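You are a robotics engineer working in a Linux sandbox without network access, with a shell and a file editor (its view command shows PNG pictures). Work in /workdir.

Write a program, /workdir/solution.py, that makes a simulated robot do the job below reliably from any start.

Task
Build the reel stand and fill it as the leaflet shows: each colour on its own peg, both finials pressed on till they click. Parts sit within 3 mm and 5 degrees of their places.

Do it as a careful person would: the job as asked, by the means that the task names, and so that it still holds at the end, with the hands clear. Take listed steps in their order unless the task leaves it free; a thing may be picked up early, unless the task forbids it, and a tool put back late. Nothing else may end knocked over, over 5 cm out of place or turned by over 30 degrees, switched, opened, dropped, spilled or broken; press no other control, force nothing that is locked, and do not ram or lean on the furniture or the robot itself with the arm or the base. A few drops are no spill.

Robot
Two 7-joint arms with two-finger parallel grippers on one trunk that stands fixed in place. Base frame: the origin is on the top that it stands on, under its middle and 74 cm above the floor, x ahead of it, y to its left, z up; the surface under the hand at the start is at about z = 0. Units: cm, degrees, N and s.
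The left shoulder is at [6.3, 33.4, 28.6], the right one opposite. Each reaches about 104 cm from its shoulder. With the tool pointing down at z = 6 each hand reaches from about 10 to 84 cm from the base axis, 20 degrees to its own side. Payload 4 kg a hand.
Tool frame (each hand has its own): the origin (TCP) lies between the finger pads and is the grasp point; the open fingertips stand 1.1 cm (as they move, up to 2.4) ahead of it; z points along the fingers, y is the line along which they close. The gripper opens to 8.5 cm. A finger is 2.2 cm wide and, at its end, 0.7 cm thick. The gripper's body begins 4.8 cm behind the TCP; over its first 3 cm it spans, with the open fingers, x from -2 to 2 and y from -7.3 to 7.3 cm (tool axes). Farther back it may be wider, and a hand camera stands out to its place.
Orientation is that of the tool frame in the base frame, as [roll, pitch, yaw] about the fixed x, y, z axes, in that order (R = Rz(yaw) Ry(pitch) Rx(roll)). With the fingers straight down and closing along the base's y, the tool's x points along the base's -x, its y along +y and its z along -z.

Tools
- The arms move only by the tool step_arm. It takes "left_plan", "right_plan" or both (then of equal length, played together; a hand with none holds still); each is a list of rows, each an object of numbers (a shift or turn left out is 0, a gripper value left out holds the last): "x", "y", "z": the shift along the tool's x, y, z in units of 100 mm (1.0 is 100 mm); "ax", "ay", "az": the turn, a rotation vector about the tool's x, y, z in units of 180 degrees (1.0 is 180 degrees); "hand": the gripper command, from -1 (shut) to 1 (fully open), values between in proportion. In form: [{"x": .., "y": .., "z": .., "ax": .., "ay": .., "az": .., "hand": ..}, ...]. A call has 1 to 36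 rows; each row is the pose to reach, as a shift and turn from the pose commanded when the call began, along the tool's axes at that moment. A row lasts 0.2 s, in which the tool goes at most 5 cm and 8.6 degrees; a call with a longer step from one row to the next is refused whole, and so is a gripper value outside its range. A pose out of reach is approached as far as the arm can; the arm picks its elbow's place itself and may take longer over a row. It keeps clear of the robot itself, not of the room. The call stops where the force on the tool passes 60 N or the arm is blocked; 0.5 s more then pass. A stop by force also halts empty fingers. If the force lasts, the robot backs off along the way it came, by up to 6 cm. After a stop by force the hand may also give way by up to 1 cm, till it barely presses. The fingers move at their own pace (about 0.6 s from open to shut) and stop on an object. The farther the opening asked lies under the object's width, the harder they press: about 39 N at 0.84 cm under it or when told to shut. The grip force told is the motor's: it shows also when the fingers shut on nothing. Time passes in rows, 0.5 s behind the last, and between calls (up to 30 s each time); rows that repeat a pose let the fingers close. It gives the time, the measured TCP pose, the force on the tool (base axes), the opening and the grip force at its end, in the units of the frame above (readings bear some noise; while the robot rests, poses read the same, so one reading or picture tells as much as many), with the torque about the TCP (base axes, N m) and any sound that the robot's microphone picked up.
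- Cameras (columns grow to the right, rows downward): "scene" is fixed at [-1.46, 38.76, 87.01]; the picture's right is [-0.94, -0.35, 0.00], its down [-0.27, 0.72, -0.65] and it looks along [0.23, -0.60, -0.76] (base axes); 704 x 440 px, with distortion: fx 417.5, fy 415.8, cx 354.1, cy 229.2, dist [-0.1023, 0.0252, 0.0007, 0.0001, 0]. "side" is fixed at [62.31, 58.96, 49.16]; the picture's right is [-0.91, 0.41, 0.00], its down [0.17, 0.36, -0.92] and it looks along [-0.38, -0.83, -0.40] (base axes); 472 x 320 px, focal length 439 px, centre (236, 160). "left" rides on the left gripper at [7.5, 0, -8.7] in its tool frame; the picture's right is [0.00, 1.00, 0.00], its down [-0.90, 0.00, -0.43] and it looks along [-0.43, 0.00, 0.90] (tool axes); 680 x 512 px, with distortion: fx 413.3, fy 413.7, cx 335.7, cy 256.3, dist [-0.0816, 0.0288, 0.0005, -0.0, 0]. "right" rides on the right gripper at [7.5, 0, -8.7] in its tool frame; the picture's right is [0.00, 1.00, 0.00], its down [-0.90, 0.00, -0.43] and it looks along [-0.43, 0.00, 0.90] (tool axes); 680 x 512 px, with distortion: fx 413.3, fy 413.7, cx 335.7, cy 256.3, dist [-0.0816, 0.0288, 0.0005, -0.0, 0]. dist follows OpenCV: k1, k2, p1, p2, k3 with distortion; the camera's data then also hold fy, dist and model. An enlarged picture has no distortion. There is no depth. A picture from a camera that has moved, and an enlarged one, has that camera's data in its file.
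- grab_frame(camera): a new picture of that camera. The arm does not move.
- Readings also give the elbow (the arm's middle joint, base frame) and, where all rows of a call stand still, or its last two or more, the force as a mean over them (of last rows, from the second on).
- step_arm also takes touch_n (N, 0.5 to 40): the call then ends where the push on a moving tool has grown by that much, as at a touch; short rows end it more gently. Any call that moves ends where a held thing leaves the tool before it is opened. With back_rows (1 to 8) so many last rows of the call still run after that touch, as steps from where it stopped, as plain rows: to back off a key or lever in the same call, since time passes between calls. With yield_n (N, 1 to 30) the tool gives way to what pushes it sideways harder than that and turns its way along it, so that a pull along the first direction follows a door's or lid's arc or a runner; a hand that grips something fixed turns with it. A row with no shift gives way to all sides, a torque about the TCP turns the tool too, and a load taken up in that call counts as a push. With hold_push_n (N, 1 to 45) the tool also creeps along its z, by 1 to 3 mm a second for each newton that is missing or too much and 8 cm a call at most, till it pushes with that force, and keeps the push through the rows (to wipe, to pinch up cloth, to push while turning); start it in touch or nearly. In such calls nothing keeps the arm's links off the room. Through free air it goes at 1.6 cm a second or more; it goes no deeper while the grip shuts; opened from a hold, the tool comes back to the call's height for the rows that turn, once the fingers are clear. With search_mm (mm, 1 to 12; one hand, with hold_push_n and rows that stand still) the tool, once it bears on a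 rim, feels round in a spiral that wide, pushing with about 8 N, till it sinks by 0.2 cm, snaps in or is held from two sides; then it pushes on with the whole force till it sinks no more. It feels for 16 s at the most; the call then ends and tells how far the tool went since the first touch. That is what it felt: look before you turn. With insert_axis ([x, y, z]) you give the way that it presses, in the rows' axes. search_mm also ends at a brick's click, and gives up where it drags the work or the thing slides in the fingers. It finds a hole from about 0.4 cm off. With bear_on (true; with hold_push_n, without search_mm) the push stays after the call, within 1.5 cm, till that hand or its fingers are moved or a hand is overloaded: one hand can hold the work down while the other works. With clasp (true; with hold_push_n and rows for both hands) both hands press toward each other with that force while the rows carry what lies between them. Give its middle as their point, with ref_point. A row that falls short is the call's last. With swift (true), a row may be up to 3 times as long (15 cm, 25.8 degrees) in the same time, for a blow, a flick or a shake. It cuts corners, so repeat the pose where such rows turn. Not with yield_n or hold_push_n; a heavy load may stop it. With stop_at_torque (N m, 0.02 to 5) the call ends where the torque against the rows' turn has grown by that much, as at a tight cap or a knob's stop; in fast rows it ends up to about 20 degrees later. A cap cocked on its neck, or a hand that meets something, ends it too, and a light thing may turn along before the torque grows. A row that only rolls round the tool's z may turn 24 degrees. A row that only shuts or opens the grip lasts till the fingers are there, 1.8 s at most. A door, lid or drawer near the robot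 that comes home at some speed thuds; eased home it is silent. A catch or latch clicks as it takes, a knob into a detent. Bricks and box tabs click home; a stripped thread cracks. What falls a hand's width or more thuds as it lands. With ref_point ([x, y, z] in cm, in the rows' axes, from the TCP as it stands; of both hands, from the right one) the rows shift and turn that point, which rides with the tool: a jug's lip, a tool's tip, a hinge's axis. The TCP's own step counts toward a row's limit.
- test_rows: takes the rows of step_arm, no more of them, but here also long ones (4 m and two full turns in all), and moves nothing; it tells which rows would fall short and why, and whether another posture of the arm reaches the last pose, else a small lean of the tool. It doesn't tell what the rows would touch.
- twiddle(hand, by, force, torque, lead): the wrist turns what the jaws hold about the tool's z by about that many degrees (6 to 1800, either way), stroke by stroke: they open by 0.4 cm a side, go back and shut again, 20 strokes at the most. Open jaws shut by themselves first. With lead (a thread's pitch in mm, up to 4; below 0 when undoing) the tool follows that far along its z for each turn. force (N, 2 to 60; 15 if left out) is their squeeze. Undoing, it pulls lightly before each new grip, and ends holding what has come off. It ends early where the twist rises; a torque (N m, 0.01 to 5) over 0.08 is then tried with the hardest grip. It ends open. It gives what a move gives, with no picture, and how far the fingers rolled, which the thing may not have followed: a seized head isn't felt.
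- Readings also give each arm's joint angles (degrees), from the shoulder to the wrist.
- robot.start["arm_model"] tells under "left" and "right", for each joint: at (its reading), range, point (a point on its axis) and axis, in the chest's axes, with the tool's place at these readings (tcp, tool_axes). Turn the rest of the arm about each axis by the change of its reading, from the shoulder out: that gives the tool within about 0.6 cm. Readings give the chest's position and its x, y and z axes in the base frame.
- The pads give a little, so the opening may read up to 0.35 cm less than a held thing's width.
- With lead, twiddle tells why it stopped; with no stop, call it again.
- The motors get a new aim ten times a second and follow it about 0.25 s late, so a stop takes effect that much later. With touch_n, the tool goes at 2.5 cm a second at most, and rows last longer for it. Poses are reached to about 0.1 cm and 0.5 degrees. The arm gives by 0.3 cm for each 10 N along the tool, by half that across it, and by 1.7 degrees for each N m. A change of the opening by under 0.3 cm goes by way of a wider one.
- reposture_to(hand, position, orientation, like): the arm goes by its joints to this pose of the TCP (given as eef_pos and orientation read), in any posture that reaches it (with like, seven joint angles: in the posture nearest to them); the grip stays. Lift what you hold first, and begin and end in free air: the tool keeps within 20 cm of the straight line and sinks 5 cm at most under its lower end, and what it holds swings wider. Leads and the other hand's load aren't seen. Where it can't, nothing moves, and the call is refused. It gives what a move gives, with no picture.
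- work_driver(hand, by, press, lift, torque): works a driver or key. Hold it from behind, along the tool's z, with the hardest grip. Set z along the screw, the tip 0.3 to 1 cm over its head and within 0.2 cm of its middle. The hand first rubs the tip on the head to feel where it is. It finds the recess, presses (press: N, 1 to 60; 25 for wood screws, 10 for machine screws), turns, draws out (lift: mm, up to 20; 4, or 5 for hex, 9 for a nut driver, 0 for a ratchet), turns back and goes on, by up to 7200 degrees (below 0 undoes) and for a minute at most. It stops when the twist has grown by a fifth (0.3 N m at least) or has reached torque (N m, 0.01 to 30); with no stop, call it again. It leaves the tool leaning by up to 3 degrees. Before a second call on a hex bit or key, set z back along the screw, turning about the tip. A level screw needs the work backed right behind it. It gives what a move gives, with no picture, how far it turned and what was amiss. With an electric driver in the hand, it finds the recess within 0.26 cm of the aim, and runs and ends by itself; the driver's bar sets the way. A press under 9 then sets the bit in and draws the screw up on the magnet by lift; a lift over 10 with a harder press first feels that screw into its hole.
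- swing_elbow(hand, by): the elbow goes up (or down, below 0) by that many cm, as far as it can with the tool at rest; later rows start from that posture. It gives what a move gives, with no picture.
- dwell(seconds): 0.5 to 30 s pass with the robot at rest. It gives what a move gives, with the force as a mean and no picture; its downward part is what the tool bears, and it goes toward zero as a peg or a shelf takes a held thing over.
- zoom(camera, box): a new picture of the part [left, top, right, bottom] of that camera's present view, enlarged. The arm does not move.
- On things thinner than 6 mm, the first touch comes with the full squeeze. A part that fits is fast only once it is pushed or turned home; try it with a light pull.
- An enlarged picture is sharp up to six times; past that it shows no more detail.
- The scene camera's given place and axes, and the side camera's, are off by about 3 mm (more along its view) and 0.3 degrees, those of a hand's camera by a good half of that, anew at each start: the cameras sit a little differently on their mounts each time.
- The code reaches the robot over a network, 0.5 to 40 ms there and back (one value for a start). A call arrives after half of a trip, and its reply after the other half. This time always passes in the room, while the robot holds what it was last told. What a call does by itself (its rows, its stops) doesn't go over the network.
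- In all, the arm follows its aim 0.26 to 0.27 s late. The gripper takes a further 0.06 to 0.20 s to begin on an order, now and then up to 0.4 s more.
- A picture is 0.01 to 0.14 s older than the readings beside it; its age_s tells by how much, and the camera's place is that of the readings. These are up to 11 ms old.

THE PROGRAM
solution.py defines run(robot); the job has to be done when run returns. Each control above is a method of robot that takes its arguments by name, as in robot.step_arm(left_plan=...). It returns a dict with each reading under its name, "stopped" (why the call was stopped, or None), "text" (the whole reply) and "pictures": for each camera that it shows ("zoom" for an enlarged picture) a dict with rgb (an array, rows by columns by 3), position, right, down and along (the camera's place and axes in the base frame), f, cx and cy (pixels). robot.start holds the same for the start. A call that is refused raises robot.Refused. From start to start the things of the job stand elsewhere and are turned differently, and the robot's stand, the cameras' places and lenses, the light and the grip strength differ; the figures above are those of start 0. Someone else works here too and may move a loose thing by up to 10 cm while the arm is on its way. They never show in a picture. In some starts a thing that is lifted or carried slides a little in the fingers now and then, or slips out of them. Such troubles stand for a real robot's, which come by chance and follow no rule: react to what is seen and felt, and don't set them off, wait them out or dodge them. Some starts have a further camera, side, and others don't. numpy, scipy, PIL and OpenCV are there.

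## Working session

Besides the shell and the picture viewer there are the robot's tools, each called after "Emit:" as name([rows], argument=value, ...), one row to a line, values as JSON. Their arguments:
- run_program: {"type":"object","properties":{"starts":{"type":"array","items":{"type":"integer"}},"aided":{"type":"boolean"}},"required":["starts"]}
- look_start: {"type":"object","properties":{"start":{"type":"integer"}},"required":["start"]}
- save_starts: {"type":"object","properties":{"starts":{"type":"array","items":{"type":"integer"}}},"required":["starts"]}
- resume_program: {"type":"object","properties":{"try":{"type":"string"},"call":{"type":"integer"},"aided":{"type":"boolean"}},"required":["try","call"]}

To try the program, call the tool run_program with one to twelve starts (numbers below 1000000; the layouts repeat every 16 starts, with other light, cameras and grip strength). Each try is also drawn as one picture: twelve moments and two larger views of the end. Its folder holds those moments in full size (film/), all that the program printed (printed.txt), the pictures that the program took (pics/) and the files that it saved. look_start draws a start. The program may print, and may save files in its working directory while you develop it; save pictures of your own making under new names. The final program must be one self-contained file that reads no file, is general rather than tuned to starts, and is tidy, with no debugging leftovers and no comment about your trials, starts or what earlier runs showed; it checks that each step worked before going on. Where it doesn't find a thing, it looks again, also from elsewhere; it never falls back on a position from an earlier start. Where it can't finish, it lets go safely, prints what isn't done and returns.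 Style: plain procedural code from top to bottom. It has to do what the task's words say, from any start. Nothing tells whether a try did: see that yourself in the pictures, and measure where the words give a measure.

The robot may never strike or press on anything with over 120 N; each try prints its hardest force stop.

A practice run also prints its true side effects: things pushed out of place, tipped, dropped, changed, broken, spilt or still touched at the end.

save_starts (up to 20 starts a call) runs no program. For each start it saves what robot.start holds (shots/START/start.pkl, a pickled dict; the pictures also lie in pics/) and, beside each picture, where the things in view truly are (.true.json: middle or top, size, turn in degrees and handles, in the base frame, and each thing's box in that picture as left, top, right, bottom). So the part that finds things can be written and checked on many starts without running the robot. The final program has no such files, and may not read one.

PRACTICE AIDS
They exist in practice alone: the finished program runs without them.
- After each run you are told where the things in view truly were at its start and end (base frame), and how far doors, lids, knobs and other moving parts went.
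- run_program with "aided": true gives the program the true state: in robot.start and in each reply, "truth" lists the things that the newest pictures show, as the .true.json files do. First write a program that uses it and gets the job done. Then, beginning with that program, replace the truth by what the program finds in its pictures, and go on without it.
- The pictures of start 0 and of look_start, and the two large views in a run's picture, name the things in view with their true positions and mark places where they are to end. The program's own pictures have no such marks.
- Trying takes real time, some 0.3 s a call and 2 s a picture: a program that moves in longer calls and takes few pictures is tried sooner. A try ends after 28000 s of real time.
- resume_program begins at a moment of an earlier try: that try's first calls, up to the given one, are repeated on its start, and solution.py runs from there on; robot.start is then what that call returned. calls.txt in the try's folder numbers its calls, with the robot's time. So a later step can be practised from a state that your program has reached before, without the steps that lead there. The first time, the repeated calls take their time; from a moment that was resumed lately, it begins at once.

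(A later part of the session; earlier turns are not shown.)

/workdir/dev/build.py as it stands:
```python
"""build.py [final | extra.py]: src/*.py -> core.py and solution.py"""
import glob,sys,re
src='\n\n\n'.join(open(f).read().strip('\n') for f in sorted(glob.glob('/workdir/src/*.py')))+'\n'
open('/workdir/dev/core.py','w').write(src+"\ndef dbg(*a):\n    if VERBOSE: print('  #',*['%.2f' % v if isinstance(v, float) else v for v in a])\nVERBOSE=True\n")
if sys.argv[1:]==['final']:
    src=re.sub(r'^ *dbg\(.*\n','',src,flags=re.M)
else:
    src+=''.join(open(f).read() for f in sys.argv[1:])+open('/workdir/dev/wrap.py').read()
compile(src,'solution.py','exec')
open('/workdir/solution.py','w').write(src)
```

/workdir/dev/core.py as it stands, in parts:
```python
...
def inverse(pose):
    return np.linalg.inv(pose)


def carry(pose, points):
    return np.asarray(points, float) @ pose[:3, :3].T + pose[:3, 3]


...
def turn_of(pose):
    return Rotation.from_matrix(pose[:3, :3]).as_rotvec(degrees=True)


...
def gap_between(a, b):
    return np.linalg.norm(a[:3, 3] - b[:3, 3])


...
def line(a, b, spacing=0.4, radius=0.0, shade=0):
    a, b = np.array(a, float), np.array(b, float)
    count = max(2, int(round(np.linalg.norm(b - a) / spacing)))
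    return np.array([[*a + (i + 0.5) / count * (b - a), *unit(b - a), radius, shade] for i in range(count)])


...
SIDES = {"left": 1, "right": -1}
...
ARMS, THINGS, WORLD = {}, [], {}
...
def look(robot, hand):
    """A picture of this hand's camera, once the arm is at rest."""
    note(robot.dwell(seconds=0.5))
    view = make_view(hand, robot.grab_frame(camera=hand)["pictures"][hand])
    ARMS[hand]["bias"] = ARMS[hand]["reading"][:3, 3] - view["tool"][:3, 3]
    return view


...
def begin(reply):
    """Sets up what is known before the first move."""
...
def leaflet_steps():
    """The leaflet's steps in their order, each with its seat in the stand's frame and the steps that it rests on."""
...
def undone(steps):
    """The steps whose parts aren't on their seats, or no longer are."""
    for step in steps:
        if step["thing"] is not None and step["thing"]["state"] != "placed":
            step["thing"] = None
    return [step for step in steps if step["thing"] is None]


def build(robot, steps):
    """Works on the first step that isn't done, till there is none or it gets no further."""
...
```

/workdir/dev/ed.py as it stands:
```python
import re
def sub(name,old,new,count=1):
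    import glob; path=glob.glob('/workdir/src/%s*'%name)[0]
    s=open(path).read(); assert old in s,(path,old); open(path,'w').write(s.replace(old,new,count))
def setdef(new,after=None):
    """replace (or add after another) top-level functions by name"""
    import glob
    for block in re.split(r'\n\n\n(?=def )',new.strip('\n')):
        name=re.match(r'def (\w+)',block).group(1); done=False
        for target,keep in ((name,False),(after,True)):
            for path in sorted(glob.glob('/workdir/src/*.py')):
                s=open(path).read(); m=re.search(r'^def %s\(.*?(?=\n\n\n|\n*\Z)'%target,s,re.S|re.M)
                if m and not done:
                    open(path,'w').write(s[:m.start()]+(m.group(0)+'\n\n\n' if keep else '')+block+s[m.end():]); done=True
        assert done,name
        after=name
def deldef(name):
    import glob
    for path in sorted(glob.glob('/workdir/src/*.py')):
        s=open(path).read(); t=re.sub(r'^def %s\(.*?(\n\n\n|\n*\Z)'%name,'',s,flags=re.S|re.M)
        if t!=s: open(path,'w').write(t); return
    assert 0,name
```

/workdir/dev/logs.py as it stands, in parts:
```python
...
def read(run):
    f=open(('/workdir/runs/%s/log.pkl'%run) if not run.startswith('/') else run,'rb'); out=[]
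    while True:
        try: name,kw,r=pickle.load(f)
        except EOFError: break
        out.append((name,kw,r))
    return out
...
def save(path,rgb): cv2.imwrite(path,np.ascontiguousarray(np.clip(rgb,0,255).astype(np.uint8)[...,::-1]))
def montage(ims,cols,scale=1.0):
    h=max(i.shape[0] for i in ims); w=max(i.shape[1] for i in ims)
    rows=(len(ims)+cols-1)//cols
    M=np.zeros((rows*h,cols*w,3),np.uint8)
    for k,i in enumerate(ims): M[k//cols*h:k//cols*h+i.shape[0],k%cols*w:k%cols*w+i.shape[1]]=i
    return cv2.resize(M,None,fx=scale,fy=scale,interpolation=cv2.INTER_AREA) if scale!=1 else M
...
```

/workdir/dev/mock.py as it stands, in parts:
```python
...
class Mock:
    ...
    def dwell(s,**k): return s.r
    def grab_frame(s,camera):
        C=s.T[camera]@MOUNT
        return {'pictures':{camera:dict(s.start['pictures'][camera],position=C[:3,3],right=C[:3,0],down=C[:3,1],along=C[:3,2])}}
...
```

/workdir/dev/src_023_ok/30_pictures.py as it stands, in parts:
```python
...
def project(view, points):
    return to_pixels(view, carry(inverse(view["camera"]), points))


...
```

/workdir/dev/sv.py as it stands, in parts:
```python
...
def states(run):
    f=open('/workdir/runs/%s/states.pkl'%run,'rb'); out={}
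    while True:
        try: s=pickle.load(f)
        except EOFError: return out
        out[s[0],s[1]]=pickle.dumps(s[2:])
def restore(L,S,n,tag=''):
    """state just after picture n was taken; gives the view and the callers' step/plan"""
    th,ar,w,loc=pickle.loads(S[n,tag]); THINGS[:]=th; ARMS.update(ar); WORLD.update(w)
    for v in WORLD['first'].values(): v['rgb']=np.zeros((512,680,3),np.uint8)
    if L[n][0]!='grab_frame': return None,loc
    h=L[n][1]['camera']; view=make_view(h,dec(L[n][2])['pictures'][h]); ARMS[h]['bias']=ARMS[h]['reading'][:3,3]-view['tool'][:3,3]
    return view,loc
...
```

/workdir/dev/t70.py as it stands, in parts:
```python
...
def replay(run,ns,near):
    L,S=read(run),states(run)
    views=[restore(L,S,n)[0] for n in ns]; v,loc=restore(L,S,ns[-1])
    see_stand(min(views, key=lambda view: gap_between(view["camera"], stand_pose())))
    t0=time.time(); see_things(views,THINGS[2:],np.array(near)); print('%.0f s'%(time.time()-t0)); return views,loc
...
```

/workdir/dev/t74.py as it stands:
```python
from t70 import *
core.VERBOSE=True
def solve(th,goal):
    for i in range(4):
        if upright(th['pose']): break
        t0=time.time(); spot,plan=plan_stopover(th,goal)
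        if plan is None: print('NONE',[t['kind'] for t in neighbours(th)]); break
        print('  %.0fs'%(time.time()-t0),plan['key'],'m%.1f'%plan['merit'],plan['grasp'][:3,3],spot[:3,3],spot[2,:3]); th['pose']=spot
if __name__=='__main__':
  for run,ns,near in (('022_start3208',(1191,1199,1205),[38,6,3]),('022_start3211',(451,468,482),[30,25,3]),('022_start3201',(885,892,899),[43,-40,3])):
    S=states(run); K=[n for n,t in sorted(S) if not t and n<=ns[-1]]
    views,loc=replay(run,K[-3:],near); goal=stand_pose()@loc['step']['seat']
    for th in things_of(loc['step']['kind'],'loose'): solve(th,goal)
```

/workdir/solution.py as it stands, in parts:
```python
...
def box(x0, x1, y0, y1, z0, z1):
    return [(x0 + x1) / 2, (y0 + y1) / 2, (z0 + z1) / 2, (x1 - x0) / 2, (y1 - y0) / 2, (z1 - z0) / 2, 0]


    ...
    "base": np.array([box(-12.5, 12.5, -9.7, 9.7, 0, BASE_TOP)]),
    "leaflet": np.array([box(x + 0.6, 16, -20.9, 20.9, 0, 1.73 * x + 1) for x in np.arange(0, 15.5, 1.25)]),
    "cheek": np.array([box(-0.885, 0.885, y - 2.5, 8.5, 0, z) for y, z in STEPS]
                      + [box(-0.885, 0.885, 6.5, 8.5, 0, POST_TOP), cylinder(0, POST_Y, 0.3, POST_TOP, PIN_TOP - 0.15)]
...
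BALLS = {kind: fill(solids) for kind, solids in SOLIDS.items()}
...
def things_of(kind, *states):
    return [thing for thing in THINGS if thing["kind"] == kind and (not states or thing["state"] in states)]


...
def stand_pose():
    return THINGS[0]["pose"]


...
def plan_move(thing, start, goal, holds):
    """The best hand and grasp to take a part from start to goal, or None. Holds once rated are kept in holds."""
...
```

View /workdir/view/p.png

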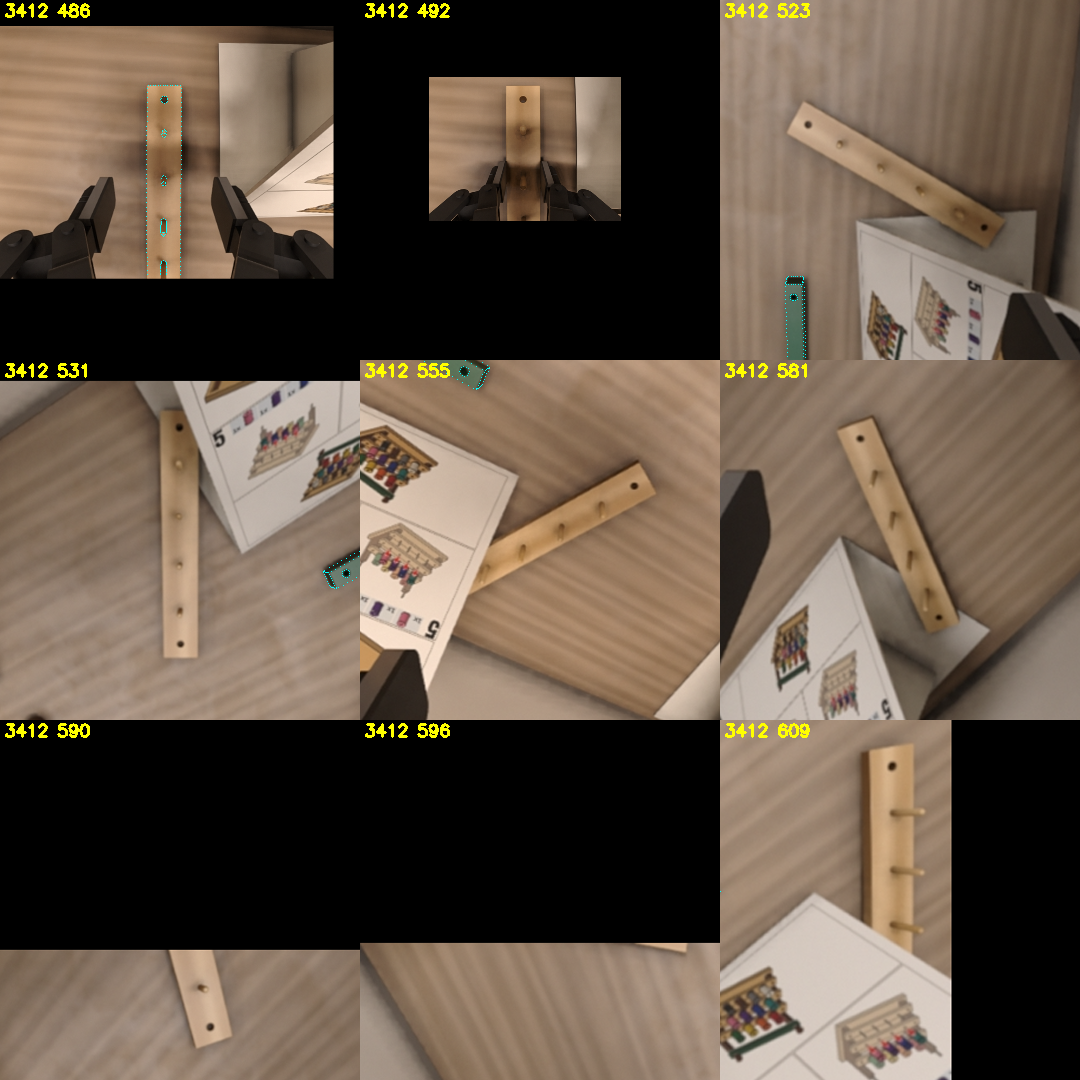

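```bash
cd /workdir/dev; sed -n '/^def unhidden/,/^def facing/p' ../src/30_pictures.py; cat > t92.py <<'E'
from vw import *
run='025_start3412'
L,S=read(run),states(run); K=[n for n,t in sorted(S) if not t]
v,_=restore(L,S,523); P=THINGS[1]['pose']; print(P[:3,3],turn_of(P))
ims=[]
sc=[]
for n in K:
    v,_=restore(L,S,n); e=carry(inverse(P),v['camera'][:3,3])
    p=project(v,carry(P,[[12,0,3]]))[0]
    if 0<p[0]<680 and 0<p[1]<512: sc.append((e[0]*1.73-e[2],n,e))
sc.sort(key=lambda s:-s[0]); print(sc[:3])
for n in (486,523,581,sc[0][1]):
    v,_=restore(L,S,n); im=v['rgb'].copy()
    for y in (-21,21):
        for q in np.vstack([line((0,y,.2),(18,y,.2),1)[:,:3],line((0,y,.2),(15,y,26.2),1)[:,:3]]):
            if carry(inverse(v['camera'])@P,q)[2]>3:
              u=project(v,carry(P,[q]))[0]
              if abs(u).max()<2000: cv2.circle(im,tuple(np.round(u).astype(int).tolist()),1,(0,0,255),-1)
    ims.append(im)
save('/workdir/view/p.png',montage(ims,2))
E
python3 t92.py
```

```text
def unhidden(eye, points, others, margin):
    """Which points none of these bodies hides from the eye."""
    shown = np.ones(len(points), bool)
    rays = unit(points - eye)
    for pose, solids in others:
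        middles = carry(pose, solids[:, :3]) - eye
        middle = middles.mean(0)
        size = (np.linalg.norm(middles - middle, axis=1) + np.linalg.norm(solids[:, 3:6] + margin, axis=1)).max()
        near = shown & (middle @ middle - (rays @ middle) ** 2 < size ** 2)
        if near.any():
            shown[near] = ~behind_solids(eye, points[near], pose, solids, margin)
    return shown


def in_sight(view, points, others, margin=0.04):
    """Which points lie in the picture and behind neither the robot nor the other bodies."""
    eye = view["camera"][:3, 3]
    fingers = carried_balls(view["tool"], finger_balls(view["opening"]) + [0, 0, 0, 0.13])
    shown = in_picture(view, project(view, points))
    shown[shown] = unhidden(eye, points[shown], others, margin)
    shown[shown] = unhidden(eye, points[shown], [(np.eye(4), TRUNK)], -0.5)
    shown[shown] = ~behind_balls(eye, points[shown], np.vstack([fingers, view["other_arm"]]))
    return shown


# ------------------------------------------------------------------------------------------ fitting edges


def edge_points(edges, pose):
    """Points and directions of edge samples in a camera's frame, given the part's pose in that frame."""
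    points, directions = carry(pose, edges[:, :3]), edges[:, 3:6] @ pose[:3, :3].T
    return points + edges[:, 6:7] * unit(np.cross(points, directions)), directions


def facing(edges, eye):
[ 53.53 -36.29   0.  ] [0.   0.   3.14]
[(np.float64(-38.45300530922976), 951, array([ 4.19, 38.  , 45.7 ])), (np.float64(-38.55886997806873), 701, array([ 5.21, 33.61, 47.57])), (np.float64(-39.65497994557925), 874, array([ 3.52, 45.52, 45.75]))]
```

View /workdir/view/p.png

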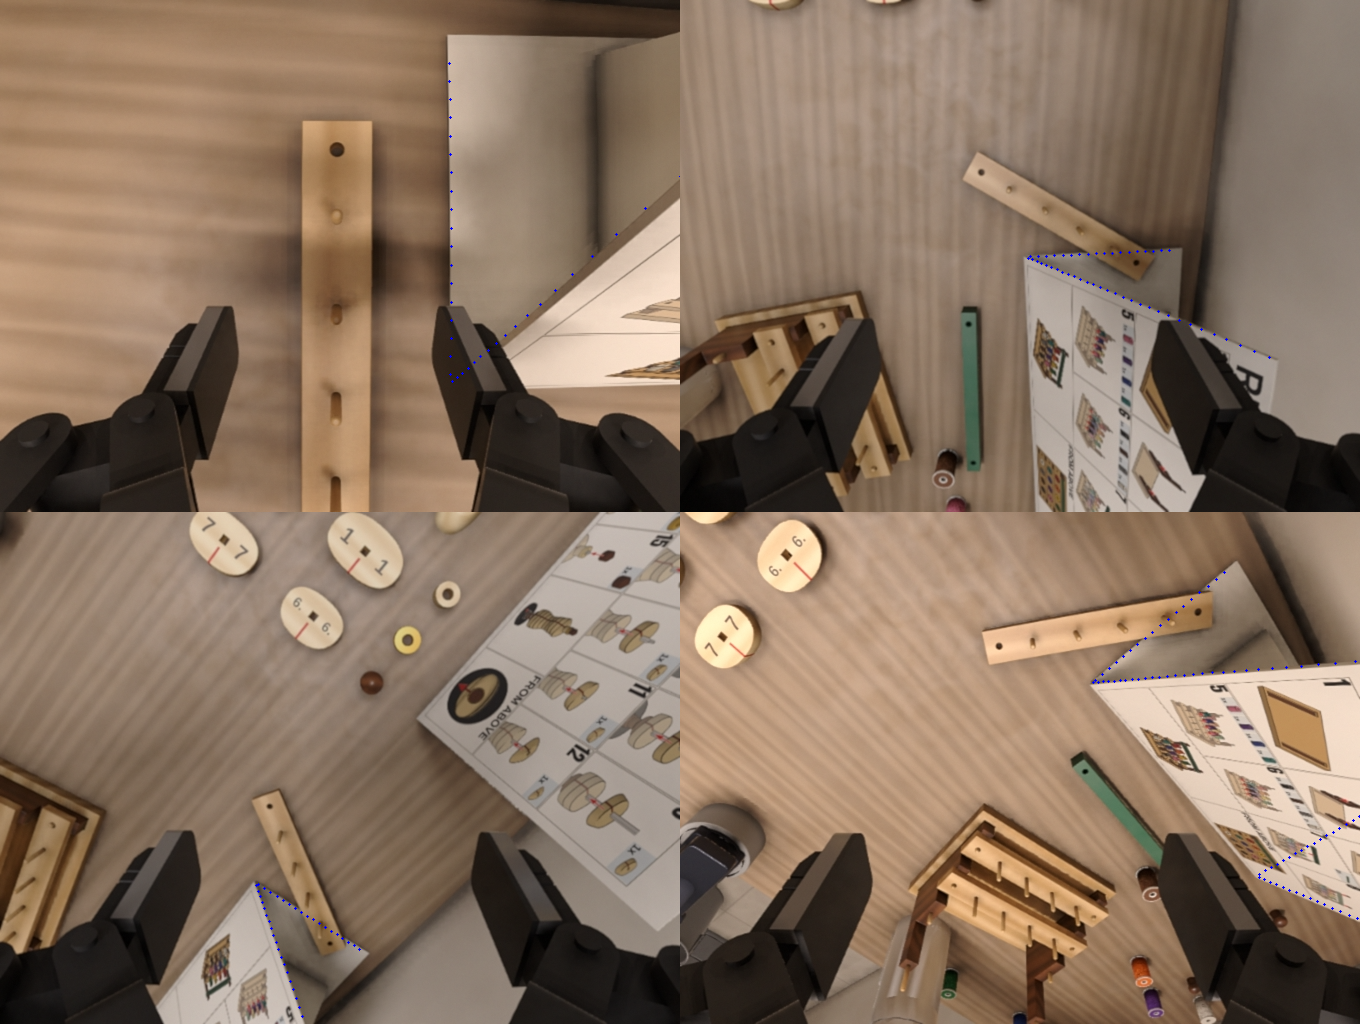

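View /workdir/start0/pics/000_side.png

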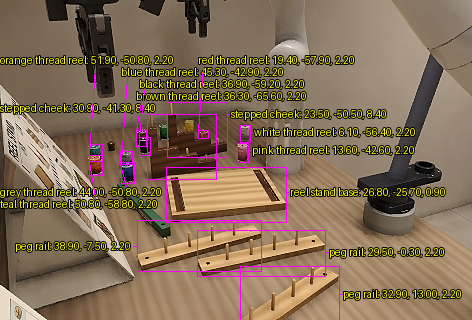

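```bash
cd /workdir/dev; cat > /tmp/e.py <<'E'
from ed import *
sub('15','''    "leaflet": np.array([box(x + 0.6, 16, -20.9, 20.9, 0, 1.73 * x + 1) for x in np.arange(0, 15.5, 1.25)]),
''','''    "leaflet": np.array([box(x, x + 1.6, -20.9, 20.9, 1.73 * x - 2.3, 1.73 * x) for x in np.arange(0.6, 16, 1.25)]
                        + [box(x, 16, -16, 16, 0, 1.73 * x) for x in (3, 7, 12)] + [box(1, 19.5, -20.9, 20.9, 0, 0.2)]),
''')
E
PYTHONPATH=. python3 /tmp/e.py; cd ..; python3 dev/build.py; cp dev/sol_023.py solution.py; cd dev; grep -n 'leaflet' ../src/*.py | cut -c1-170; cat x_res.py; cat > t93.py <<'E'
from t74 import *
print(len(BALLS['leaflet']))
run='025_start3412'
views,loc=replay(run,[523,531,555],[56,-9,3]); goal=stand_pose()@loc['step']['seat']
for th in things_of('rail'): print(th['state'],th['pose'][:3,3],th['pose'][:3,2])
for th in things_of('rail','loose'):
    solve(th,goal); p=plan_move(th,th['pose'],goal,{}); print(p and (p['key'],p['merit']))
E
python3 t93.py
```

```text
../src/10_geometry.py:1:"""Builds the reel stand and fills it as its leaflet shows.
../src/15_parts.py:7:# The reels in the leaflet's order, by rows from the top left, each with its label's tint: the logarithms
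../src/15_parts.py:72:    "leaflet": np.array([box(x, x + 1.6, -20.9, 20.9, 1.73 * x - 2.3, 1.73 * x) for x in np.arange(0.6, 16, 1.25)]
../src/15_parts.py:90:    "leaflet": np.vstack([line((0, -21, 0.2), (0, 21, 0.2), 0.6, shade=-1)]
../src/15_parts.py:122:COUNTS = {"base": 1, "leaflet": 1, "cheek": 2, "rail": 3, "bar": 1, "reel": 12, "finial": 2}
../src/40_finding.py:6:LEAST_SHARE = {"base": 0.4, "leaflet": 0.6, "cheek": 0.6, "rail": 0.65, "bar": 0.7, "reel": 0.58, "finial": 0.72}
../src/40_finding.py:7:YAWS = {"base": range(0, 180, 2), "leaflet": range(-40, 41), "cheek": range(0, 360, 3), "rail": range(0, 360, 2),
../src/40_finding.py:48:    bears = [True] + [solids is not SOLIDS["leaflet"] for _, solids in known]
../src/40_finding.py:150:    if kind == "leaflet":  # Another kit's leaflet may stand farther off; the stand's own is behind its base.
../src/50_survey.py:122:    """Finds the parts, the leaflet and the walls, and calibrates the cameras. False if there is no base."""
../src/50_survey.py:143:    claim(views, ["leaflet", "cheek", "rail"])
../src/80_begin.py:17:def leaflet_steps():
../src/80_begin.py:18:    """The leaflet's steps in their order, each with its seat in the stand's frame and the steps that it rests on."""
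../src/80_begin.py:159:    """Finds the kit, follows the leaflet step by step, checks the whole, and takes the hands away."""
../src/80_begin.py:161:    steps = leaflet_steps()



def run(robot):
    import base64,zlib,pickle
    th,cal,walls=pickle.loads(zlib.decompress(base64.b64decode('eJzVmH1QFGUcx/dgj7MG34JBiEylRPKFQUElEXYFtMEL8OXSagS5O/bcjfW49u5UVOAQRE83RXkaAVM0Z86CCceMqQaPPS0lLJVhxkl8byy1sjgLTWvSnrvjbNDbvZNbnfr9cc/t8/yel8/v+X13n3lM6LtBEYjTckBMMYhh0QJKmw9YVKXUE4CV6g1KAyyDdLRSTTjqdYWO+jCtcamuKHaxupAhYpcaaQOlZBhlEWCDFzOEulCrNzBGtQFUwxGcnoCVafNdLtVAjqwFaRIVWAfmgRi5RI7K0UpAPs1K8w1FOsLRKUCTCMzrXe2BrGQ6yMrKmn0PmvNHjhiAypxmUmQpLKX0EGxw6m93793rxpBee2ll82vVZAreW8/l9vq520v06I61H6M2xKPZMc/1D/sBuAwWNVBaAyCfIoMdWOQgN1QgfAgzp4XzdXd2DtIoKRqGNQewA/SEklGThB6Gh5WpaUpdABvMRrgnZAArowmlhibgRCgrpQsde0AGPTypK5JwWlPo5SbW2tyNXZn/1diISYfuM11YHzY9ojkDv+qq58J6/dzttw/8MH+74QVcjNiQkf0LCxmVA8gX5Qg52o0vhYEhCiA8KRXG5ksJlriSSAqkxM2DkXFWywgv2N7wRcYmp/Yf+OimCqZVAHhaeJVm9/ixtv8UMIsyUA9+bPPRgdeg8hN5qRkMOTD7AL/yj3/jsGD8iVKTiv4DR1yzQuBkXuAxtsBlFoFXncZp4f8f4MnftTdkJMzgBT6Hy14OEACOd9qoJwvMBqqUjB9p3TmypSGjJ5UX+p1PzDM27+eHrquFFjHhCUOjDEH4I+bfAWlKEtjq6HkTVtfgQ3mo7Fit0/g+Zb5Rh8CjSMK/RxFymKeDSHDeuihsgDyJI+zftnrO+E39D8Oxtrs30gXC0LHnYu2FRZ3c4wzDdgipO9+ZklfakYyfP2MVHXL3n0CdJQBZP4vKTmBDbI8bsorKTrEaKzn7DLP4O7liwrhTCwUgyzLq3sy8E/XYITtODm+tOjUA+7EyhBMdEmT/hSwX+CKVPbMvZ5aAal0v6OF+QyIhU5JNFGK1pb0u/k6mNo/53iwAGbPzizJExa9JsSB1XadT5nQNwy6BO+JDdj+raHtPADK98urSSgFNigVpP1mfgpSzrTVrhomfrjtMpoZ9ApAKqotaJqBJsSBXl5djSFe69cumWPEhU42jJcsFjsVnO+OwHsybJkP8hrxNfd36wYKm1ujliPiQ3WfmQk3yQ5pq9lJRS7xp0n9I05wNyfgrFmvj4YwW8dMVL4Ga5If86QjBnvaqSf8hkclNySO1G62JCzeKv5NySwPUJD9ktDm8qN6rJv2HXNMzkzMNjLWGVQ/1DMkGaSgtpaR9vpVxz/zgWhoH3ygctTUOf3CF7n/B9epjjGQmL7EwqW/Ej3zAfytJgiCQHKUL9QYB8JC+13mez9C8oXFZOm9oXDbNxofsKkNxz+3ih4ZwXqLShEboUvDijXZ1fH05Ru/R1dmjG7G3F8TOUSY1uhYhkD8jPo+ZfRMqhV6cD16dmMvtOqltCsgnsLC2reemSj/jjslkFReey8XKPrx5/Db0uzVx/aq/QS62643McRWH2rHQntNbEgoI7mAVHddpyuUUgSWTHOOtRku3RSJtPt32VAJWylBLSCE+c7wi91BxOTeltHabKaaRq4hcNbXp+XrOG58tUTr6OlzPryd+vmX5Q4kFsMO7jrRrseLBOdWZkfu5vLrMfRuGqLid4y/r7dBv0MqS7O6zFLbhUsr2jswyboox+PrEFi13ImPzR/gvFHd4r9l6Bfq9P7almKj51Ec+Yw5M736omG9Usf08R1Eil7nWl+h0C1fifbqZ5rqed2W7Spuqt11x389FL0QuWxQaH23ZMl14xXaur593Il/9fCJfkYf36eYmH9Jb8pIT60DsP+PSlzc=')))
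    r=dict(robot.dwell(seconds=0.5)); 
    for h in SIDES: ARMS[h]={}
    WORLD['first']={}
    r['pictures']={h:robot.grab_frame(camera=h)['pictures'][h] for h in SIDES}
    begin(r); THINGS[:]=th; WORLD.update(walls=walls,unknown=[],left_end=30)
    for h in cal: ARMS[h].update(offset=cal[h][0],mount=cal[h][1])
    for h in SIDES: look(robot,h)
    steps=leaflet_steps()
    for s in steps[:-2]: s['thing']=min(things_of(s['kind']),key=lambda t:gap_between(t['pose'],stand_pose()@s['seat']))
    build(robot,steps)
    print([s['name'] for s in undone(steps)])
1469
  # stand [0. 0. 0.] 0.00 [0.5  0.5  0.06 2.  ] 0.00 0
  # found rail [ 56.35 -10.43   0.2 ] [-0.01  0.02  1.  ] 0.82
72 s
placed [ 25.67 -33.95   6.1 ] [0. 0. 1.]
placed [ 30.59 -32.99   3.6 ] [0. 0. 1.]
loose [ 56.36 -10.41   0.  ] [0. 0. 1.]
(('right', 5), np.float64(2.0909021077697227))
```

```bash
cd /workdir/dev; cat > mkres.py <<'E'
"""mkres.py run call upto: x_res.py that goes on from that look, for the first `upto` steps"""
from vw import *
import base64,zlib
run,n,upto=sys.argv[1],int(sys.argv[2]),int(sys.argv[3])
L,S=read(run),states(run); v,loc=restore(L,S,n)
W={k:w for k,w in WORLD.items() if k!='first'}
blob=base64.b64encode(zlib.compress(pickle.dumps(([{k:w for k,w in t.items() if k!='edges'} for t in THINGS],{h:(a['offset'],a['mount']) for h,a in ARMS.items()},W)))).decode()
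open('x_res.py','w').write('''


def run(robot):
    import base64,zlib,pickle
    th,cal,W=pickle.loads(zlib.decompress(base64.b64decode(%r)))
    r=dict(robot.dwell(seconds=0.5))
    for h in SIDES: ARMS[h]={}
    WORLD['first']={}
    r['pictures']={h:robot.grab_frame(camera=h)['pictures'][h] for h in SIDES}
    begin(r); THINGS[:]=th; WORLD.update(W)
    for h in cal: ARMS[h].update(offset=cal[h][0],mount=cal[h][1])
    for h in SIDES: look(robot,h)
    steps=leaflet_steps()[:%d]
    for s in steps:
        for t in things_of(s['kind'],'placed'):
            if gap_between(t['pose'],stand_pose()@s['seat'])<1: s['thing']=t
    build(robot,steps)
    print([s['name'] for s in undone(steps)])
'''%(blob,upto))
E
python3 mkres.py 025_start3412 523 6; cd ..; python3 dev/build.py dev/x_res.py; sed -n 521,526p runs/025_start3412/calls.txt | cut -c1-100
```

```text
521 822.9 s reposture_to
522 823.9 s dwell
523 824.0 s grab_frame
524 824.8 s step_arm
525 826.9 s reposture_to
526 829.2 s reposture_to
```

Emit:
resume_program(try="025_start3412", call=523)

```text
start 3412: the program ran to its end; ended at 1098 s after 186 calls; force stops 0; side effects: none; picture: runs/026_start3412/film.png
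truly, at the start (base frame, cm): reel stand base middle [24.8, -34.1, 0.9], turned -79.0 degrees; stepped cheek middle [28.4, -52.0, 8.4], turned -95.0 degrees; stepped cheek middle [28.6, -57.1, 8.4], turned -90.0 degrees; peg rail middle [35.9, -15.9, 2.2], turned 3.0 degrees; peg rail middle [54.1, -9.1, 2.2], turned -177.0 degrees; peg rail middle [18.8, 2.1, 2.2], turned -169.0 degrees; white thread reel middle [32.4, -83.2, 2.2], turned 64.0 degrees; grey thread reel middle [47.1, -74.7, 2.2], turned 31.0 degrees; brown thread reel middle [41.7, -45.4, 2.2], turned 94.0 degrees; black thread reel middle [47.8, -58.8, 2.2], turned 142.0 degrees; teal thread reel middle [11.2, -83.4, 2.2], turned -106.0 degrees; blue thread reel middle [1.5, -63.9, 2.2], turned -113.0 degrees; purple thread reel middle [26.2, -73.9, 2.2], turned -149.0 degrees; pink thread reel middle [42.5, -54.0, 2.2], turned 176.0 degrees; red thread reel middle [41.3, -64.9, 2.2], turned -160.0 degrees; orange thread reel middle [29.6, -63.5, 2.2], turned 91.0 degrees
truly, at the end (base frame, cm): reel stand base middle [24.7, -34.1, 0.9], turned -79.0 degrees; stepped cheek middle [22.6, -23.8, 9.4], turned 101.0 degrees; stepped cheek middle [26.8, -44.4, 9.4], turned 101.0 degrees; peg rail middle [30.7, -33.0, 5.8], turned -79.0 degrees; peg rail middle [20.9, -34.8, 10.8], turned -78.0 degrees; peg rail middle [25.7, -34.0, 8.3], turned 101.0 degrees; white thread reel middle [32.4, -83.2, 2.2], turned 64.0 degrees; grey thread reel middle [47.1, -74.7, 2.2], turned 31.0 degrees; brown thread reel middle [41.7, -45.4, 2.2], turned 94.0 degrees; black thread reel middle [47.8, -58.8, 2.2], turned 142.0 degrees; teal thread reel middle [11.2, -83.4, 2.2], turned -106.0 degrees; blue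 thread reel middle [1.5, -63.9, 2.2], turned -113.0 degrees; purple thread reel middle [26.2, -73.9, 2.2], turned -149.0 degrees; pink thread reel middle [42.5, -54.0, 2.2], turned 176.0 degrees; red thread reel middle [22.2, -41.6, 12.0], turned -118.0 degrees; orange thread reel middle [29.6, -63.5, 2.2], turned 91.0 degrees
[]
real 284 s, cpu 82 s
```

```bash
cd /workdir; cp dev/sol_023.py solution.py; cd dev; python3 st.py 026_start3412 | cut -c1-250; python3 tr.py 026_start3412 -c | cut -c1-150 | head -40; python3 st.py 025_start3308 025_start3309 025_start3408 025_start3409 025_start3410 025_start3411 025_start3414 025_start3416 025_start3419 | cut -c1-190
```

```text
== 026_start3412
 o o o st0.00/0@43
104 top rai r21: L0.42>0.57(0.31,1)@147 <-0.51 -0.21> S0.02/0.86/238
7 # way 1 6.00
17 # way 1 2.35
30 # way 1 3.55
36 # way 1 4.30
43 # stand [0. 0. 0.] 0.00 [0.5 0.5 0.06 2.] 0.00 0
43 # found rail [56.38 -10.4 0.24] [-0.01 0. 1.] 0.76
43 # STEP top rail right ('right' 5) [56.37 -10.39] None
43 # way 1 3.90
54 # way 1 3.94
68 # doubtful rail [56.37 -10.39 0.] 0.72 253
68 # found rail [52.4 -8.22 0.] [0. 0. 1.] 0.52
68 # STEP top rail right ('right' 5) [52.4 -8.22] None
68 # way 1 5.61
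78 # gripped rail 0.35 139
82 # STEP top rail right ('right' 16) [52.4 -8.22] None
82 # way 1 5.52
92 # gripped rail 0.39 77
96 # STEP top rail right ('right' 21) [52.41 -8.24] None
96 # way 1 4.15
104 # doubtful rail [52.41 -8.24 0.] 0.51 248
104 # found rail [56.41 -10.47 0.] [0. 0. 1.] 0.58
104 # STEP top rail right ('right' 21) [56.41 -10.47] None
104 # way 1 5.52
114 # gripped rail 0.82 68
115 # met 24
115 # way 3 1.42
138 # load [-0.01 -0.01 0.04 0.29 -0.44 0.13] 0.58 True 0.64 119 0
138 # stand [0.02 0.09 -0.07] 0.23 [0. 0. 0.01 0.02] 0.91 621
138 # carrier [-0.02 0.06] 0.31 0.87 80
142 # load [0.01 0.01 -0.04 -0.24 0.39 -0.09] 0.54 True 0.64 120 0
142 # stand [-0. -0.01 0.04] -0.04 [0. 0. 0.01 0.02] 0.91 545
147 # load [-0.12 0.01 0.29 0.18 0.87 -0.04] 0.42 True 0.57 119 0
147 # left -0.51 -0.21 False
151 # stand [0.02 0.03 -0.02] 0.08 [0. 0. 0.01 0.01] 0.85 1149
151 # seated top rail [-0. 0.06 -0.01] [-0.18 -0.04 -0.] 0.02 [0. 0. 0.] 0.86 238
151 # STEP red reel right ('right' 2) [41.2 -64.71] None
151 # way 1 4.49
165 # gripped reel 0.97 113
166 # way 1 2.54
173 # load [-0. 0. -0. -0. 0. 0.] 0.76 False 0.76 131 0
== 025_start3308
 o o o o o o o o o
173 bottom rai r1: DROP@191 o o o f:rai0.90
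845 top bar r0: DROP@865 o o o f:bar0.81
902 shift bar l5 (35,17,6.5|-0.5,-0.0,0.8)>(32,-10|1): L0.53>0.77(0.27,1)@924
931 top bar l0: <2.46 2.49> <-0.13 -0.13> S-0.01/0.98/113
966 left fin l0: L0.83>0.88(0.04,2)@993 <0.07 0.07 click> S-0.02/0.96/60
1006 right fin l3: ?fin0.03 o o o f:fin0.84
1078 right fin l1: <-0.19 -0.19 click> S-0.40/0.97/59 o o o
== 025_start3309
 o o o o o o o o o
129 right che r0: DROP@146 o o o f:che0.83
288 middle rai l2: DROP@304 o o o f:rai0.78
329 shift rai l95 (26,12,6.5|-0.0,-1.0,-0.0)>(38,30|1): ?rai0.68
395 top rai l2: DROP@410 o o o f:rai0.75
435 shift rai l95 (24,10,6.5|0.0,-1.0,-0.0)>(27,-11|1): ?rai0.72 L0.59>0.65(0.17,1)@465
555 orange ree l2: DROP@578 thud o o o f:ree0.84
760 blue ree r5: ?ree0.02 f:ree0.73
1063 top bar r0: DROP@1078 o o o f:bar0.87
1117 top bar l0: <2.43 2.48> <-0.13 -0.09> S-0.10/0.96/113
1186 right fin l0: DROP@1204 thud o o o f:fin0.88
1256 shift fin l24 (32,-22,0.9|-1.0,0.0,0.1)>(32,-22|1): L0.75>0.80(0.15,6)@1280
1287 right fin l0: L0.80>0.84(0.02,4)@1308 L0.84>0.88(0.01,2)@1312 L0.70>0.74(0.02,4)@1317 <0.05 0.05 click> S-0.17/0.89/59 o o o
== 025_start3408
 o o o o o o o o o
86 left che r9: DROP@101 o o o f:che0.82
130 shift che r101 (23,-37,2.7|1.0,0.0,-0.0)>(23,-49|1):
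162 left che r9: <-0.07 -0.04> S0.35/0.89/169
437 yellow ree r0: DROP@456 thud o o o ?ree0.53 f:ree0.85 f:ree0.76
619 blue ree r3: ?ree0.01 f:ree0.70
673 purple ree r1: SLIP@692 o o o f:ree0.85
928 top bar r0: <2.42 2.51> <-0.11 -0.02> S0.02/0.99/112
963 left fin r0: DROP@986 thud o o o f:fin0.81
1013 shift fin r16 (47,-15,0.9|-1.0,0.0,0.1)>(48,-13|0):
1044 shift fin r17 (48,-13,0.9|-1.0,0.0,0.1)>(48,-13|1):
1074 left fin r0: L0.90>0.94(0.01,2)@1113 <-0.06 -0.06 click> S-0.06/0.97/60
1117 right fin r0: <-0.07 -0.07 click> S-0.04/0.97/60 o o o
== 025_start3409
 o o o o o o o o
95 left che r34: DROP@111 thud o o o f:che0.77
151 shift che r82 (32,-31,2.8|-1.0,0.0,0.0)>(53,-7|1):
241 right che r1: L0.61>0.66(0.13,0)@267 <0.31 0.40> S0.03/0.95/230
642 pink ree r0: DROP@661 o o o f:ree0.82
702 shift ree r14 (35,-32,6.0|-0.8,0.0,0.6)>(38,-11|1):
798 white ree r8: DROP@814 o o o f:ree0.69
840 shift ree r25 (32,-54,1.4|-1.0,0.0,0.0)>(32,-57|1):
1006 top bar r0: <2.49 2.53> <-0.01 -0.01> S0.08/1.00/112
1083 right fin r0: DROP@1104 o o o f:fin0.87
1129 shift fin r24 (43,-66,0.9|-1.0,0.0,0.1)>(43,-66|1): L0.76>0.86(0.10,3)@1150
1157 right fin r0: <-0.14 -0.14 click> S0.07/1.00/60 o o o
== 025_start3410
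 o o o o o o o o o
642 grey ree l3: DROP@668 thud o o o f:ree0.69
723 shift ree l40 (52,-36,1.4|-1.0,0.0,0.0)>(49,-30|1): ?ree0.69 o o o f:ree0.71
818 shift ree l18 (58,-39,1.4|-1.0,0.0,0.0)>(58,-39|1):
933 brown ree r1: thud o o o f:ree0.86
1073 top bar l0: DROP@1098 o o o f:bar0.72
1125 shift bar r132 (39,2,2.7|-0.0,1.0,0.0)>(48,1|0):
1165 shift bar l2 (48,1,12.0|-1.0,0.0,0.0)>(48,-8|1):
1213 top bar l0: <2.45 2.48> <-0.05 -0.03> S-0.03/0.99/108
1284 right fin l3: o o o f:fin0.87
1361 shift fin l15 (30,-32,0.9|-1.0,0.0,0.1)>(35,-33|0): noway*2
1361 shift fin l16 (30,-32,0.9|-1.0,0.0,0.1)>(35,-33|0): noway*2
1361 shift fin l19 (30,-32,0.9|-1.0,0.0,0.1)>(37,-25|0):
1396 shift fin l29 (37,-25,0.9|-1.0,0.0,0.1)>(37,-25|1): DROP@1411 o o o f:fin0.85
1464 shift fin l29 (26,-22,0.9|-1.0,0.0,0.1)>(26,-22|1):
1494 right fin l0: <-0.03 -0.03 click> S-0.19/0.97/60 o o o
== 025_start3411
 o o o o o o o o o
104 left che r0: L0.63>0.73(0.14,1)@129 <-0.11 -0.00> S0.27/0.91/194
144 right che r18: DROP@162 o o o f:che0.76
227 right che l0: o o o f:che0.76
320 bottom rai l2: DROP@342 o o o f:rai0.88
369 shift rai r24 (27,18,0.6|0.0,0.3,0.9)>(27,33|1): SLIP@404 o o o f:rai0.83
467 shift rai l24 (26,19,0.5|-0.0,0.3,0.9)>(38,34|1):
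568 top rai l24: DROP@586 thud o o o f:rai0.88
609 top rai l24: L0.18>0.78(1.49,1)@636 <-0.10 -0.10> S0.07/0.96/321
960 pink ree l0: DROP@975 o o o f:ree0.63
1041 shift ree r19 (19,-8,1.4|-1.0,0.0,0.0)>(42,-22|0): ?ree0.54
1070 shift ree r18 (42,-22,1.4|-1.0,0.0,0.0)>(42,-22|1):
1281 top bar r0: DROP@1298 o o o st0.18/1192@1350 f:bar0.83
1350 top bar r0: <2.46 2.54> <-0.18 -0.17> S-0.04/0.96/109
1395 left fin r1: <0.89 0.89> feel L0.26>0.67(0.38,12)@1433 <-0.58 -0.56> L0.41>0.74(0.41,4)@1436 <-0.54 -0.51> L0.42>0.58(0.63,11)@1439 <-1.93 -1.85> thud S-0.01/0.33/70 o o o f:fin0.83
1477 left fin l0: DROP@1497 thud o o o f:fin0.74
1523 shift fin l18 (43,37,0.9|-1.0,0.0,0.1)>(43,37|1):
1590 right fin l3: DROP@1608 o o o f:fin0.82
1662 shift fin l52 (16,-42,0.9|-1.0,0.0,0.1)>(32,-37|0): L0.43>0.65(0.08,6)@1688
1695 shift fin l18 (32,-37,0.9|-1.0,0.0,0.1)>(32,-31|1): L0.28>0.59(0.27,5)@1721
1728 right fin l0: <-0.22 -0.22 click> S-0.21/0.97/60 o o o
== 025_start3414
 o o o o o o o o o
110 left che r16: DROP@126 o o o ?che0.13 ?bar0.67 ?ree0.18 f:che0.72 f:che0.69 f:bar0.78 f:ree0.85
152 shift che r85 (36,-48,1.8|1.0,-0.1,0.2)>(42,-69|1): DROP@171 o o o st0.00/0@196 ?che0.71 ?ree0.15 f:che0.69 f:che0.64 f:ree0.83
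196 shift che r45 (45,-70,0.9|-1.0,0.0,0.1)>(54,-81|0): ?che0.71
223 shift che r82 (54,-81,0.9|-1.0,0.0,0.0)>(54,-78|1):
254 shift che r102 (27,-58,0.9|-1.0,0.0,0.0)>(33,-61|1):
287 left che r2: L0.55>0.71(0.12,2)@319 <-0.45 0.28> S0.18/0.91/236
323 right che r2: L0.54>0.65(0.04,2)@355 <-0.22 0.13> S0.07/0.93/240
366 bottom rai r0: DROP@381 o o o f:rai0.85
421 shift rai r0 (33,-4,2.2|-0.0,-0.6,0.8)>(33,2|1):
503 middle rai r5: DROP@520 thud o o o f:rai0.72
558 shift rai l51 (31,-24,5.9|-0.2,0.8,0.6)>(31,-3|1):
588 middle rai l0: DROP@603 o o o f:rai0.81
660 shift rai l0 (25,-15,6.5|-0.5,0.0,0.8)>(25,-12|1):
766 red ree r2: SLIP@797 o o o st0.00/0@822 f:ree0.67
822 shift ree r25 (22,-55,1.4|-1.0,0.0,0.0)>(22,-67|1): L0.59>0.64(0.23,0)@846
993 teal ree r1: SLIP@1013 o o o f:ree0.73
1038 shift ree r18 (46,-42,1.4|-1.0,0.0,0.0)>(46,-42|1): ?ree0.69
1177 pink ree r0: o o o f:ree0.83
1216 pink ree r0: <2.91 2.92> feel <-0.25 -0.23> S0.07/0.94/147
1255 white ree r0: L0.52>0.52(0.00,0)@1280 <-0.12 -0.12> S0.06/0.91/147
1396 top bar r0: DROP@1411 o o o f:bar0.79
1480 shift bar l40 (32,-16,5.7|-0.4,-0.9,0.0)>(45,-13|0):
1507 shift bar l2 (45,-13,12.0|-1.0,0.0,0.0)>(42,-13|1):
1541 top bar l0: L0.07>0.82(0.17,6)@1560 <2.35 2.39> <-0.08 -0.04> S0.11/0.99/103
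1626 right fin r2: DROP@1643 o o o f:fin0.76
1668 shift fin r18 (32,-44,0.9|-1.0,0.0,0.1)>(38,-50|1): L0.70>0.79(0.16,10)@1693
1700 right fin r0: st0.34/813@1724 L0.76>0.87(0.08,5)@1733 <0.08 0.09 click> S0.11/0.82/59 o o o
== 025_start3416
 o o o o o o o o o
123 left che r0: L0.70>0.74(0.16,1)@148 <-0.08 0.15> S0.12/0.96/205
163 right che r0: DROP@183 o o o f:che0.81
233 shift che r0 (19,4,1.8|-0.0,-0.0,1.0)>(28,-8|1):
445 orange ree l0: DROP@465 thud o o o f:ree0.76
491 shift ree l2 (29,2,1.9|0.0,0.0,1.0)>(29,-7|1):
663 blue ree l2: DROP@681 thud o o o f:ree0.83
866 grey ree l3: DROP@896 thud o o o f:ree0.60
925 shift ree l22 (36,1,1.4|-1.0,0.0,0.0)>(36,-5|1):
1083 top bar r0: <2.50 2.51> <-0.05 0.03> S0.02/0.98/113
1157 right fin l0: DROP@1195 o o o f:fin0.79
1245 right fin l0: L0.69>0.81(0.13,1)@1266 L0.65>0.85(0.23,3)@1275 <0.13 0.14 click> S-0.18/0.97/58 o o o
== 025_start3419
 o o o o o o o o o
420 green ree l3: DROP@439 thud o o o ?fin0.72 f:ree0.83
565 blue ree r18: noway ?ree0.01 o o o ?bar0.68 f:ree0.81
646 blue ree l6: noway*2
671 blue ree l8: noway*2
671 blue ree l15: noway*2
745 purple ree l0: DROP@765 thud o o o f:ree0.69
816 shift ree l36 (35,-21,1.4|-1.0,0.0,0.0)>(32,-24|1):
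933 white ree l0: DROP@951 thud o o o f:ree0.76
1147 top bar r0: DROP@1163 o o o f:bar0.86
1200 top bar l0: <2.46 2.48> <-0.11 -0.05> S-0.03/0.99/114
1244 left fin l1: ?fin0.71 f:fin0.56 L0.69>0.83(0.13,1)@1271 L0.74>0.82(0.01,3)@1280 <0.15 0.15 click> S-0.30/0.93/59
1284 right fin l2: DROP@1303 thud o o o f:fin0.75
1353 right fin l0: <-0.11 -0.11 click> S-0.14/0.97/60 o o o
```

```bash
cd /workdir/dev; python3 tr.py 025_start3411 1405 1445 | cut -c1-150; cat hv2.py
```

```text
1405 t2203 take r p[30.48 -41.38 12.22] F[-0.4 -0.3 0.4] w4.60 g0 
1406 t2207 glide r p[30.49 -41.35 3.48] F[0.7 0.6 0.2] w4.60 g0 
1407 t2208 settle/settle r p[30.49 -41.34 3.23] F[-0.5 -0.4 0.2] w4.60 g0 
1408 t2210 set_opening r p[30.48 -41.35 3.22] F[-0.7 -0.9 -0.1] w2.17 g32 
1410 # gripped finial 0.87 54
1411 t2212 glide r p[30.48 -41.37 8.22] F[-0.9 -0.7 0.4] w2.17 g32 
1411 # way 1 2.93
1412 t2213 travel r p[30.51 -41.38 8.18] F[-0.2 -1.3 0.6] w2.17 g32 
1413 t2215 settle/settle r p[36.14 -36.47 10.91] F[0.0 0.3 0.4] w2.17 g31 
1414 t2218 settle/settle r p[40.66 -29.56 13.65] F[-0.4 -0.2 -0.3] w2.17 g31 
1415 t2220 settle/settle r p[43.67 -18.98 16.92] F[0.5 0.1 -0.1] w2.17 g32 
1416 t2222 settle/settle r p[43.8 -10.96 19.07] F[-0.3 0.0 0.3] w2.17 g32 
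1417 t2224 settle/settle r p[41.45 -0.39 21.87] F[0.4 0.5 -0.1] w2.17 g32 
1418 t2226 settle/settle r p[37.6 8.02 24.0] F[0.7 -0.1 -0.2] w2.17 g32 
1420 # load [0.02 -0. -0.02 0.03 -0.45 -0.47] 0.74 True 0.78 52 0
1420 # stand [0. -0.02 0.19] -0.01 [0. 0.01 0.02 0.03] 0.79 378
1421 t2229 glide r p[37.56 7.84 22.33] F[0.1 -0.7 0.3] w2.17 g32 
1422 t2230 settle/settle r p[37.58 7.96 21.83] F[0.2 -0.9 0.0] w2.17 g32 
1424 # load [-0. 0. 0. -0.14 -0.32 0.8] 0.78 True 0.82 52 0
1424 # stand [0.03 -0. -0.02] -0.00 [0. 0.01 0.01 0.03] 0.78 342
1425 t2233 settle/settle r p[37.58 7.93 21.3] F[0.2 0.6 0.1] w2.17 g32 
1426 t2234 settle/settle r p[37.6 7.93 20.98] F[-1.2 -0.1 0.9] w2.17 g32 
1427 t2235 glide r p[37.6 7.94 20.98] F[-1.3 0.4 1.0] w2.17 g32 ["TOUCH"]
1429 # load [-0. -0. 0. 0. -0. 0.] 0.82 False 0.82 52 0
1429 # left 0.89 0.89 False
1430 t2254 feel_for_hole r p[37.53 8.29 20.89] F[-1.6 -0.8 9.4] w2.17 g32 ['the right tool went since the first touch: [-0.09 0.25 -0.07]']
1431 t2257 glide r p[37.92 8.38 19.86] F[4.0 1.9 14.4] w2.12 g32 
1433 # load [-0.15 -0.03 0.35 -8.83 -8.55 1.39] 0.26 True 0.67 46 0
1433 # left -0.58 -0.56 False
1434 t2261 glide r p[37.97 8.63 19.65] F[5.0 3.1 16.5] w2.12 g32 
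1436 # load [0.28 0.03 -0.3 -0.89 -3.9 1.32] 0.41 True 0.74 42 0
1436 # left -0.54 -0.51 False
1437 t2264 glide r p[37.97 8.63 18.76] F[4.9 4.9 12.0] w2.12 g32 
1439 # load [-0.32 -0.04 0.54 -9.51 -5.81 0.08] 0.42 True 0.58 35 0
1439 # left -1.93 -1.85 False
1440 t2268 set_opening r p[37.98 8.62 18.73] F[-0.6 0.9 -0.1] w3.72 g0 ['heard: thud']
1441 t2271 glide r p[37.55 8.17 26.72] F[0.1 0.5 0.7] w3.72 g0 
1443 # stand [-0.06 -0.03 -0.1] 0.12 [0.01 0.01 0.02 0.03] 0.79 442
1443 # seated left finial [0.13 -0.08 -0.01] [0. 0. 0.] -0.01 [0. 0. 0.] 0.33 70
1443 # way 1 4.22
1444 t2273 travel r p[37.56 8.16 26.69] F[0.2 0.6 -0.3] w3.72 g0 
1445 t2274 settle/settle r p[42.4 0.73 29.01] F[1.0 0.4 0.5] w3.72 g0 
"""hv2.py run n...: whole pictures with the believed load"""
from vw import *
def whole(run,ns,sc=.62):
    L,S=read(run),states(run); ims=[]; keys=sorted(k[0] for k in S if not k[1])
    for n in ns:
        n=min(keys,key=lambda k:abs(k-n)); v,_=restore(L,S,n); th=ARMS[v['hand']]['holds']
        im=draw(v,[(th['kind'],v['tool']@th['in_hand'])] if th else [(t['kind'],t['pose']) for t in THINGS[2:] if t['state']=='loose'],2); im=cv2.resize(im,None,fx=sc/2,fy=sc/2,interpolation=cv2.INTER_AREA)
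        cv2.putText(im,'%s %d'%(run[-4:],n),(4,16),0,.55,(255,255,0),2); ims.append(im)
    return ims
if __name__=='__main__': save('/workdir/view/p.png',montage(whole(sys.argv[1],map(int,sys.argv[2:])),3))
```

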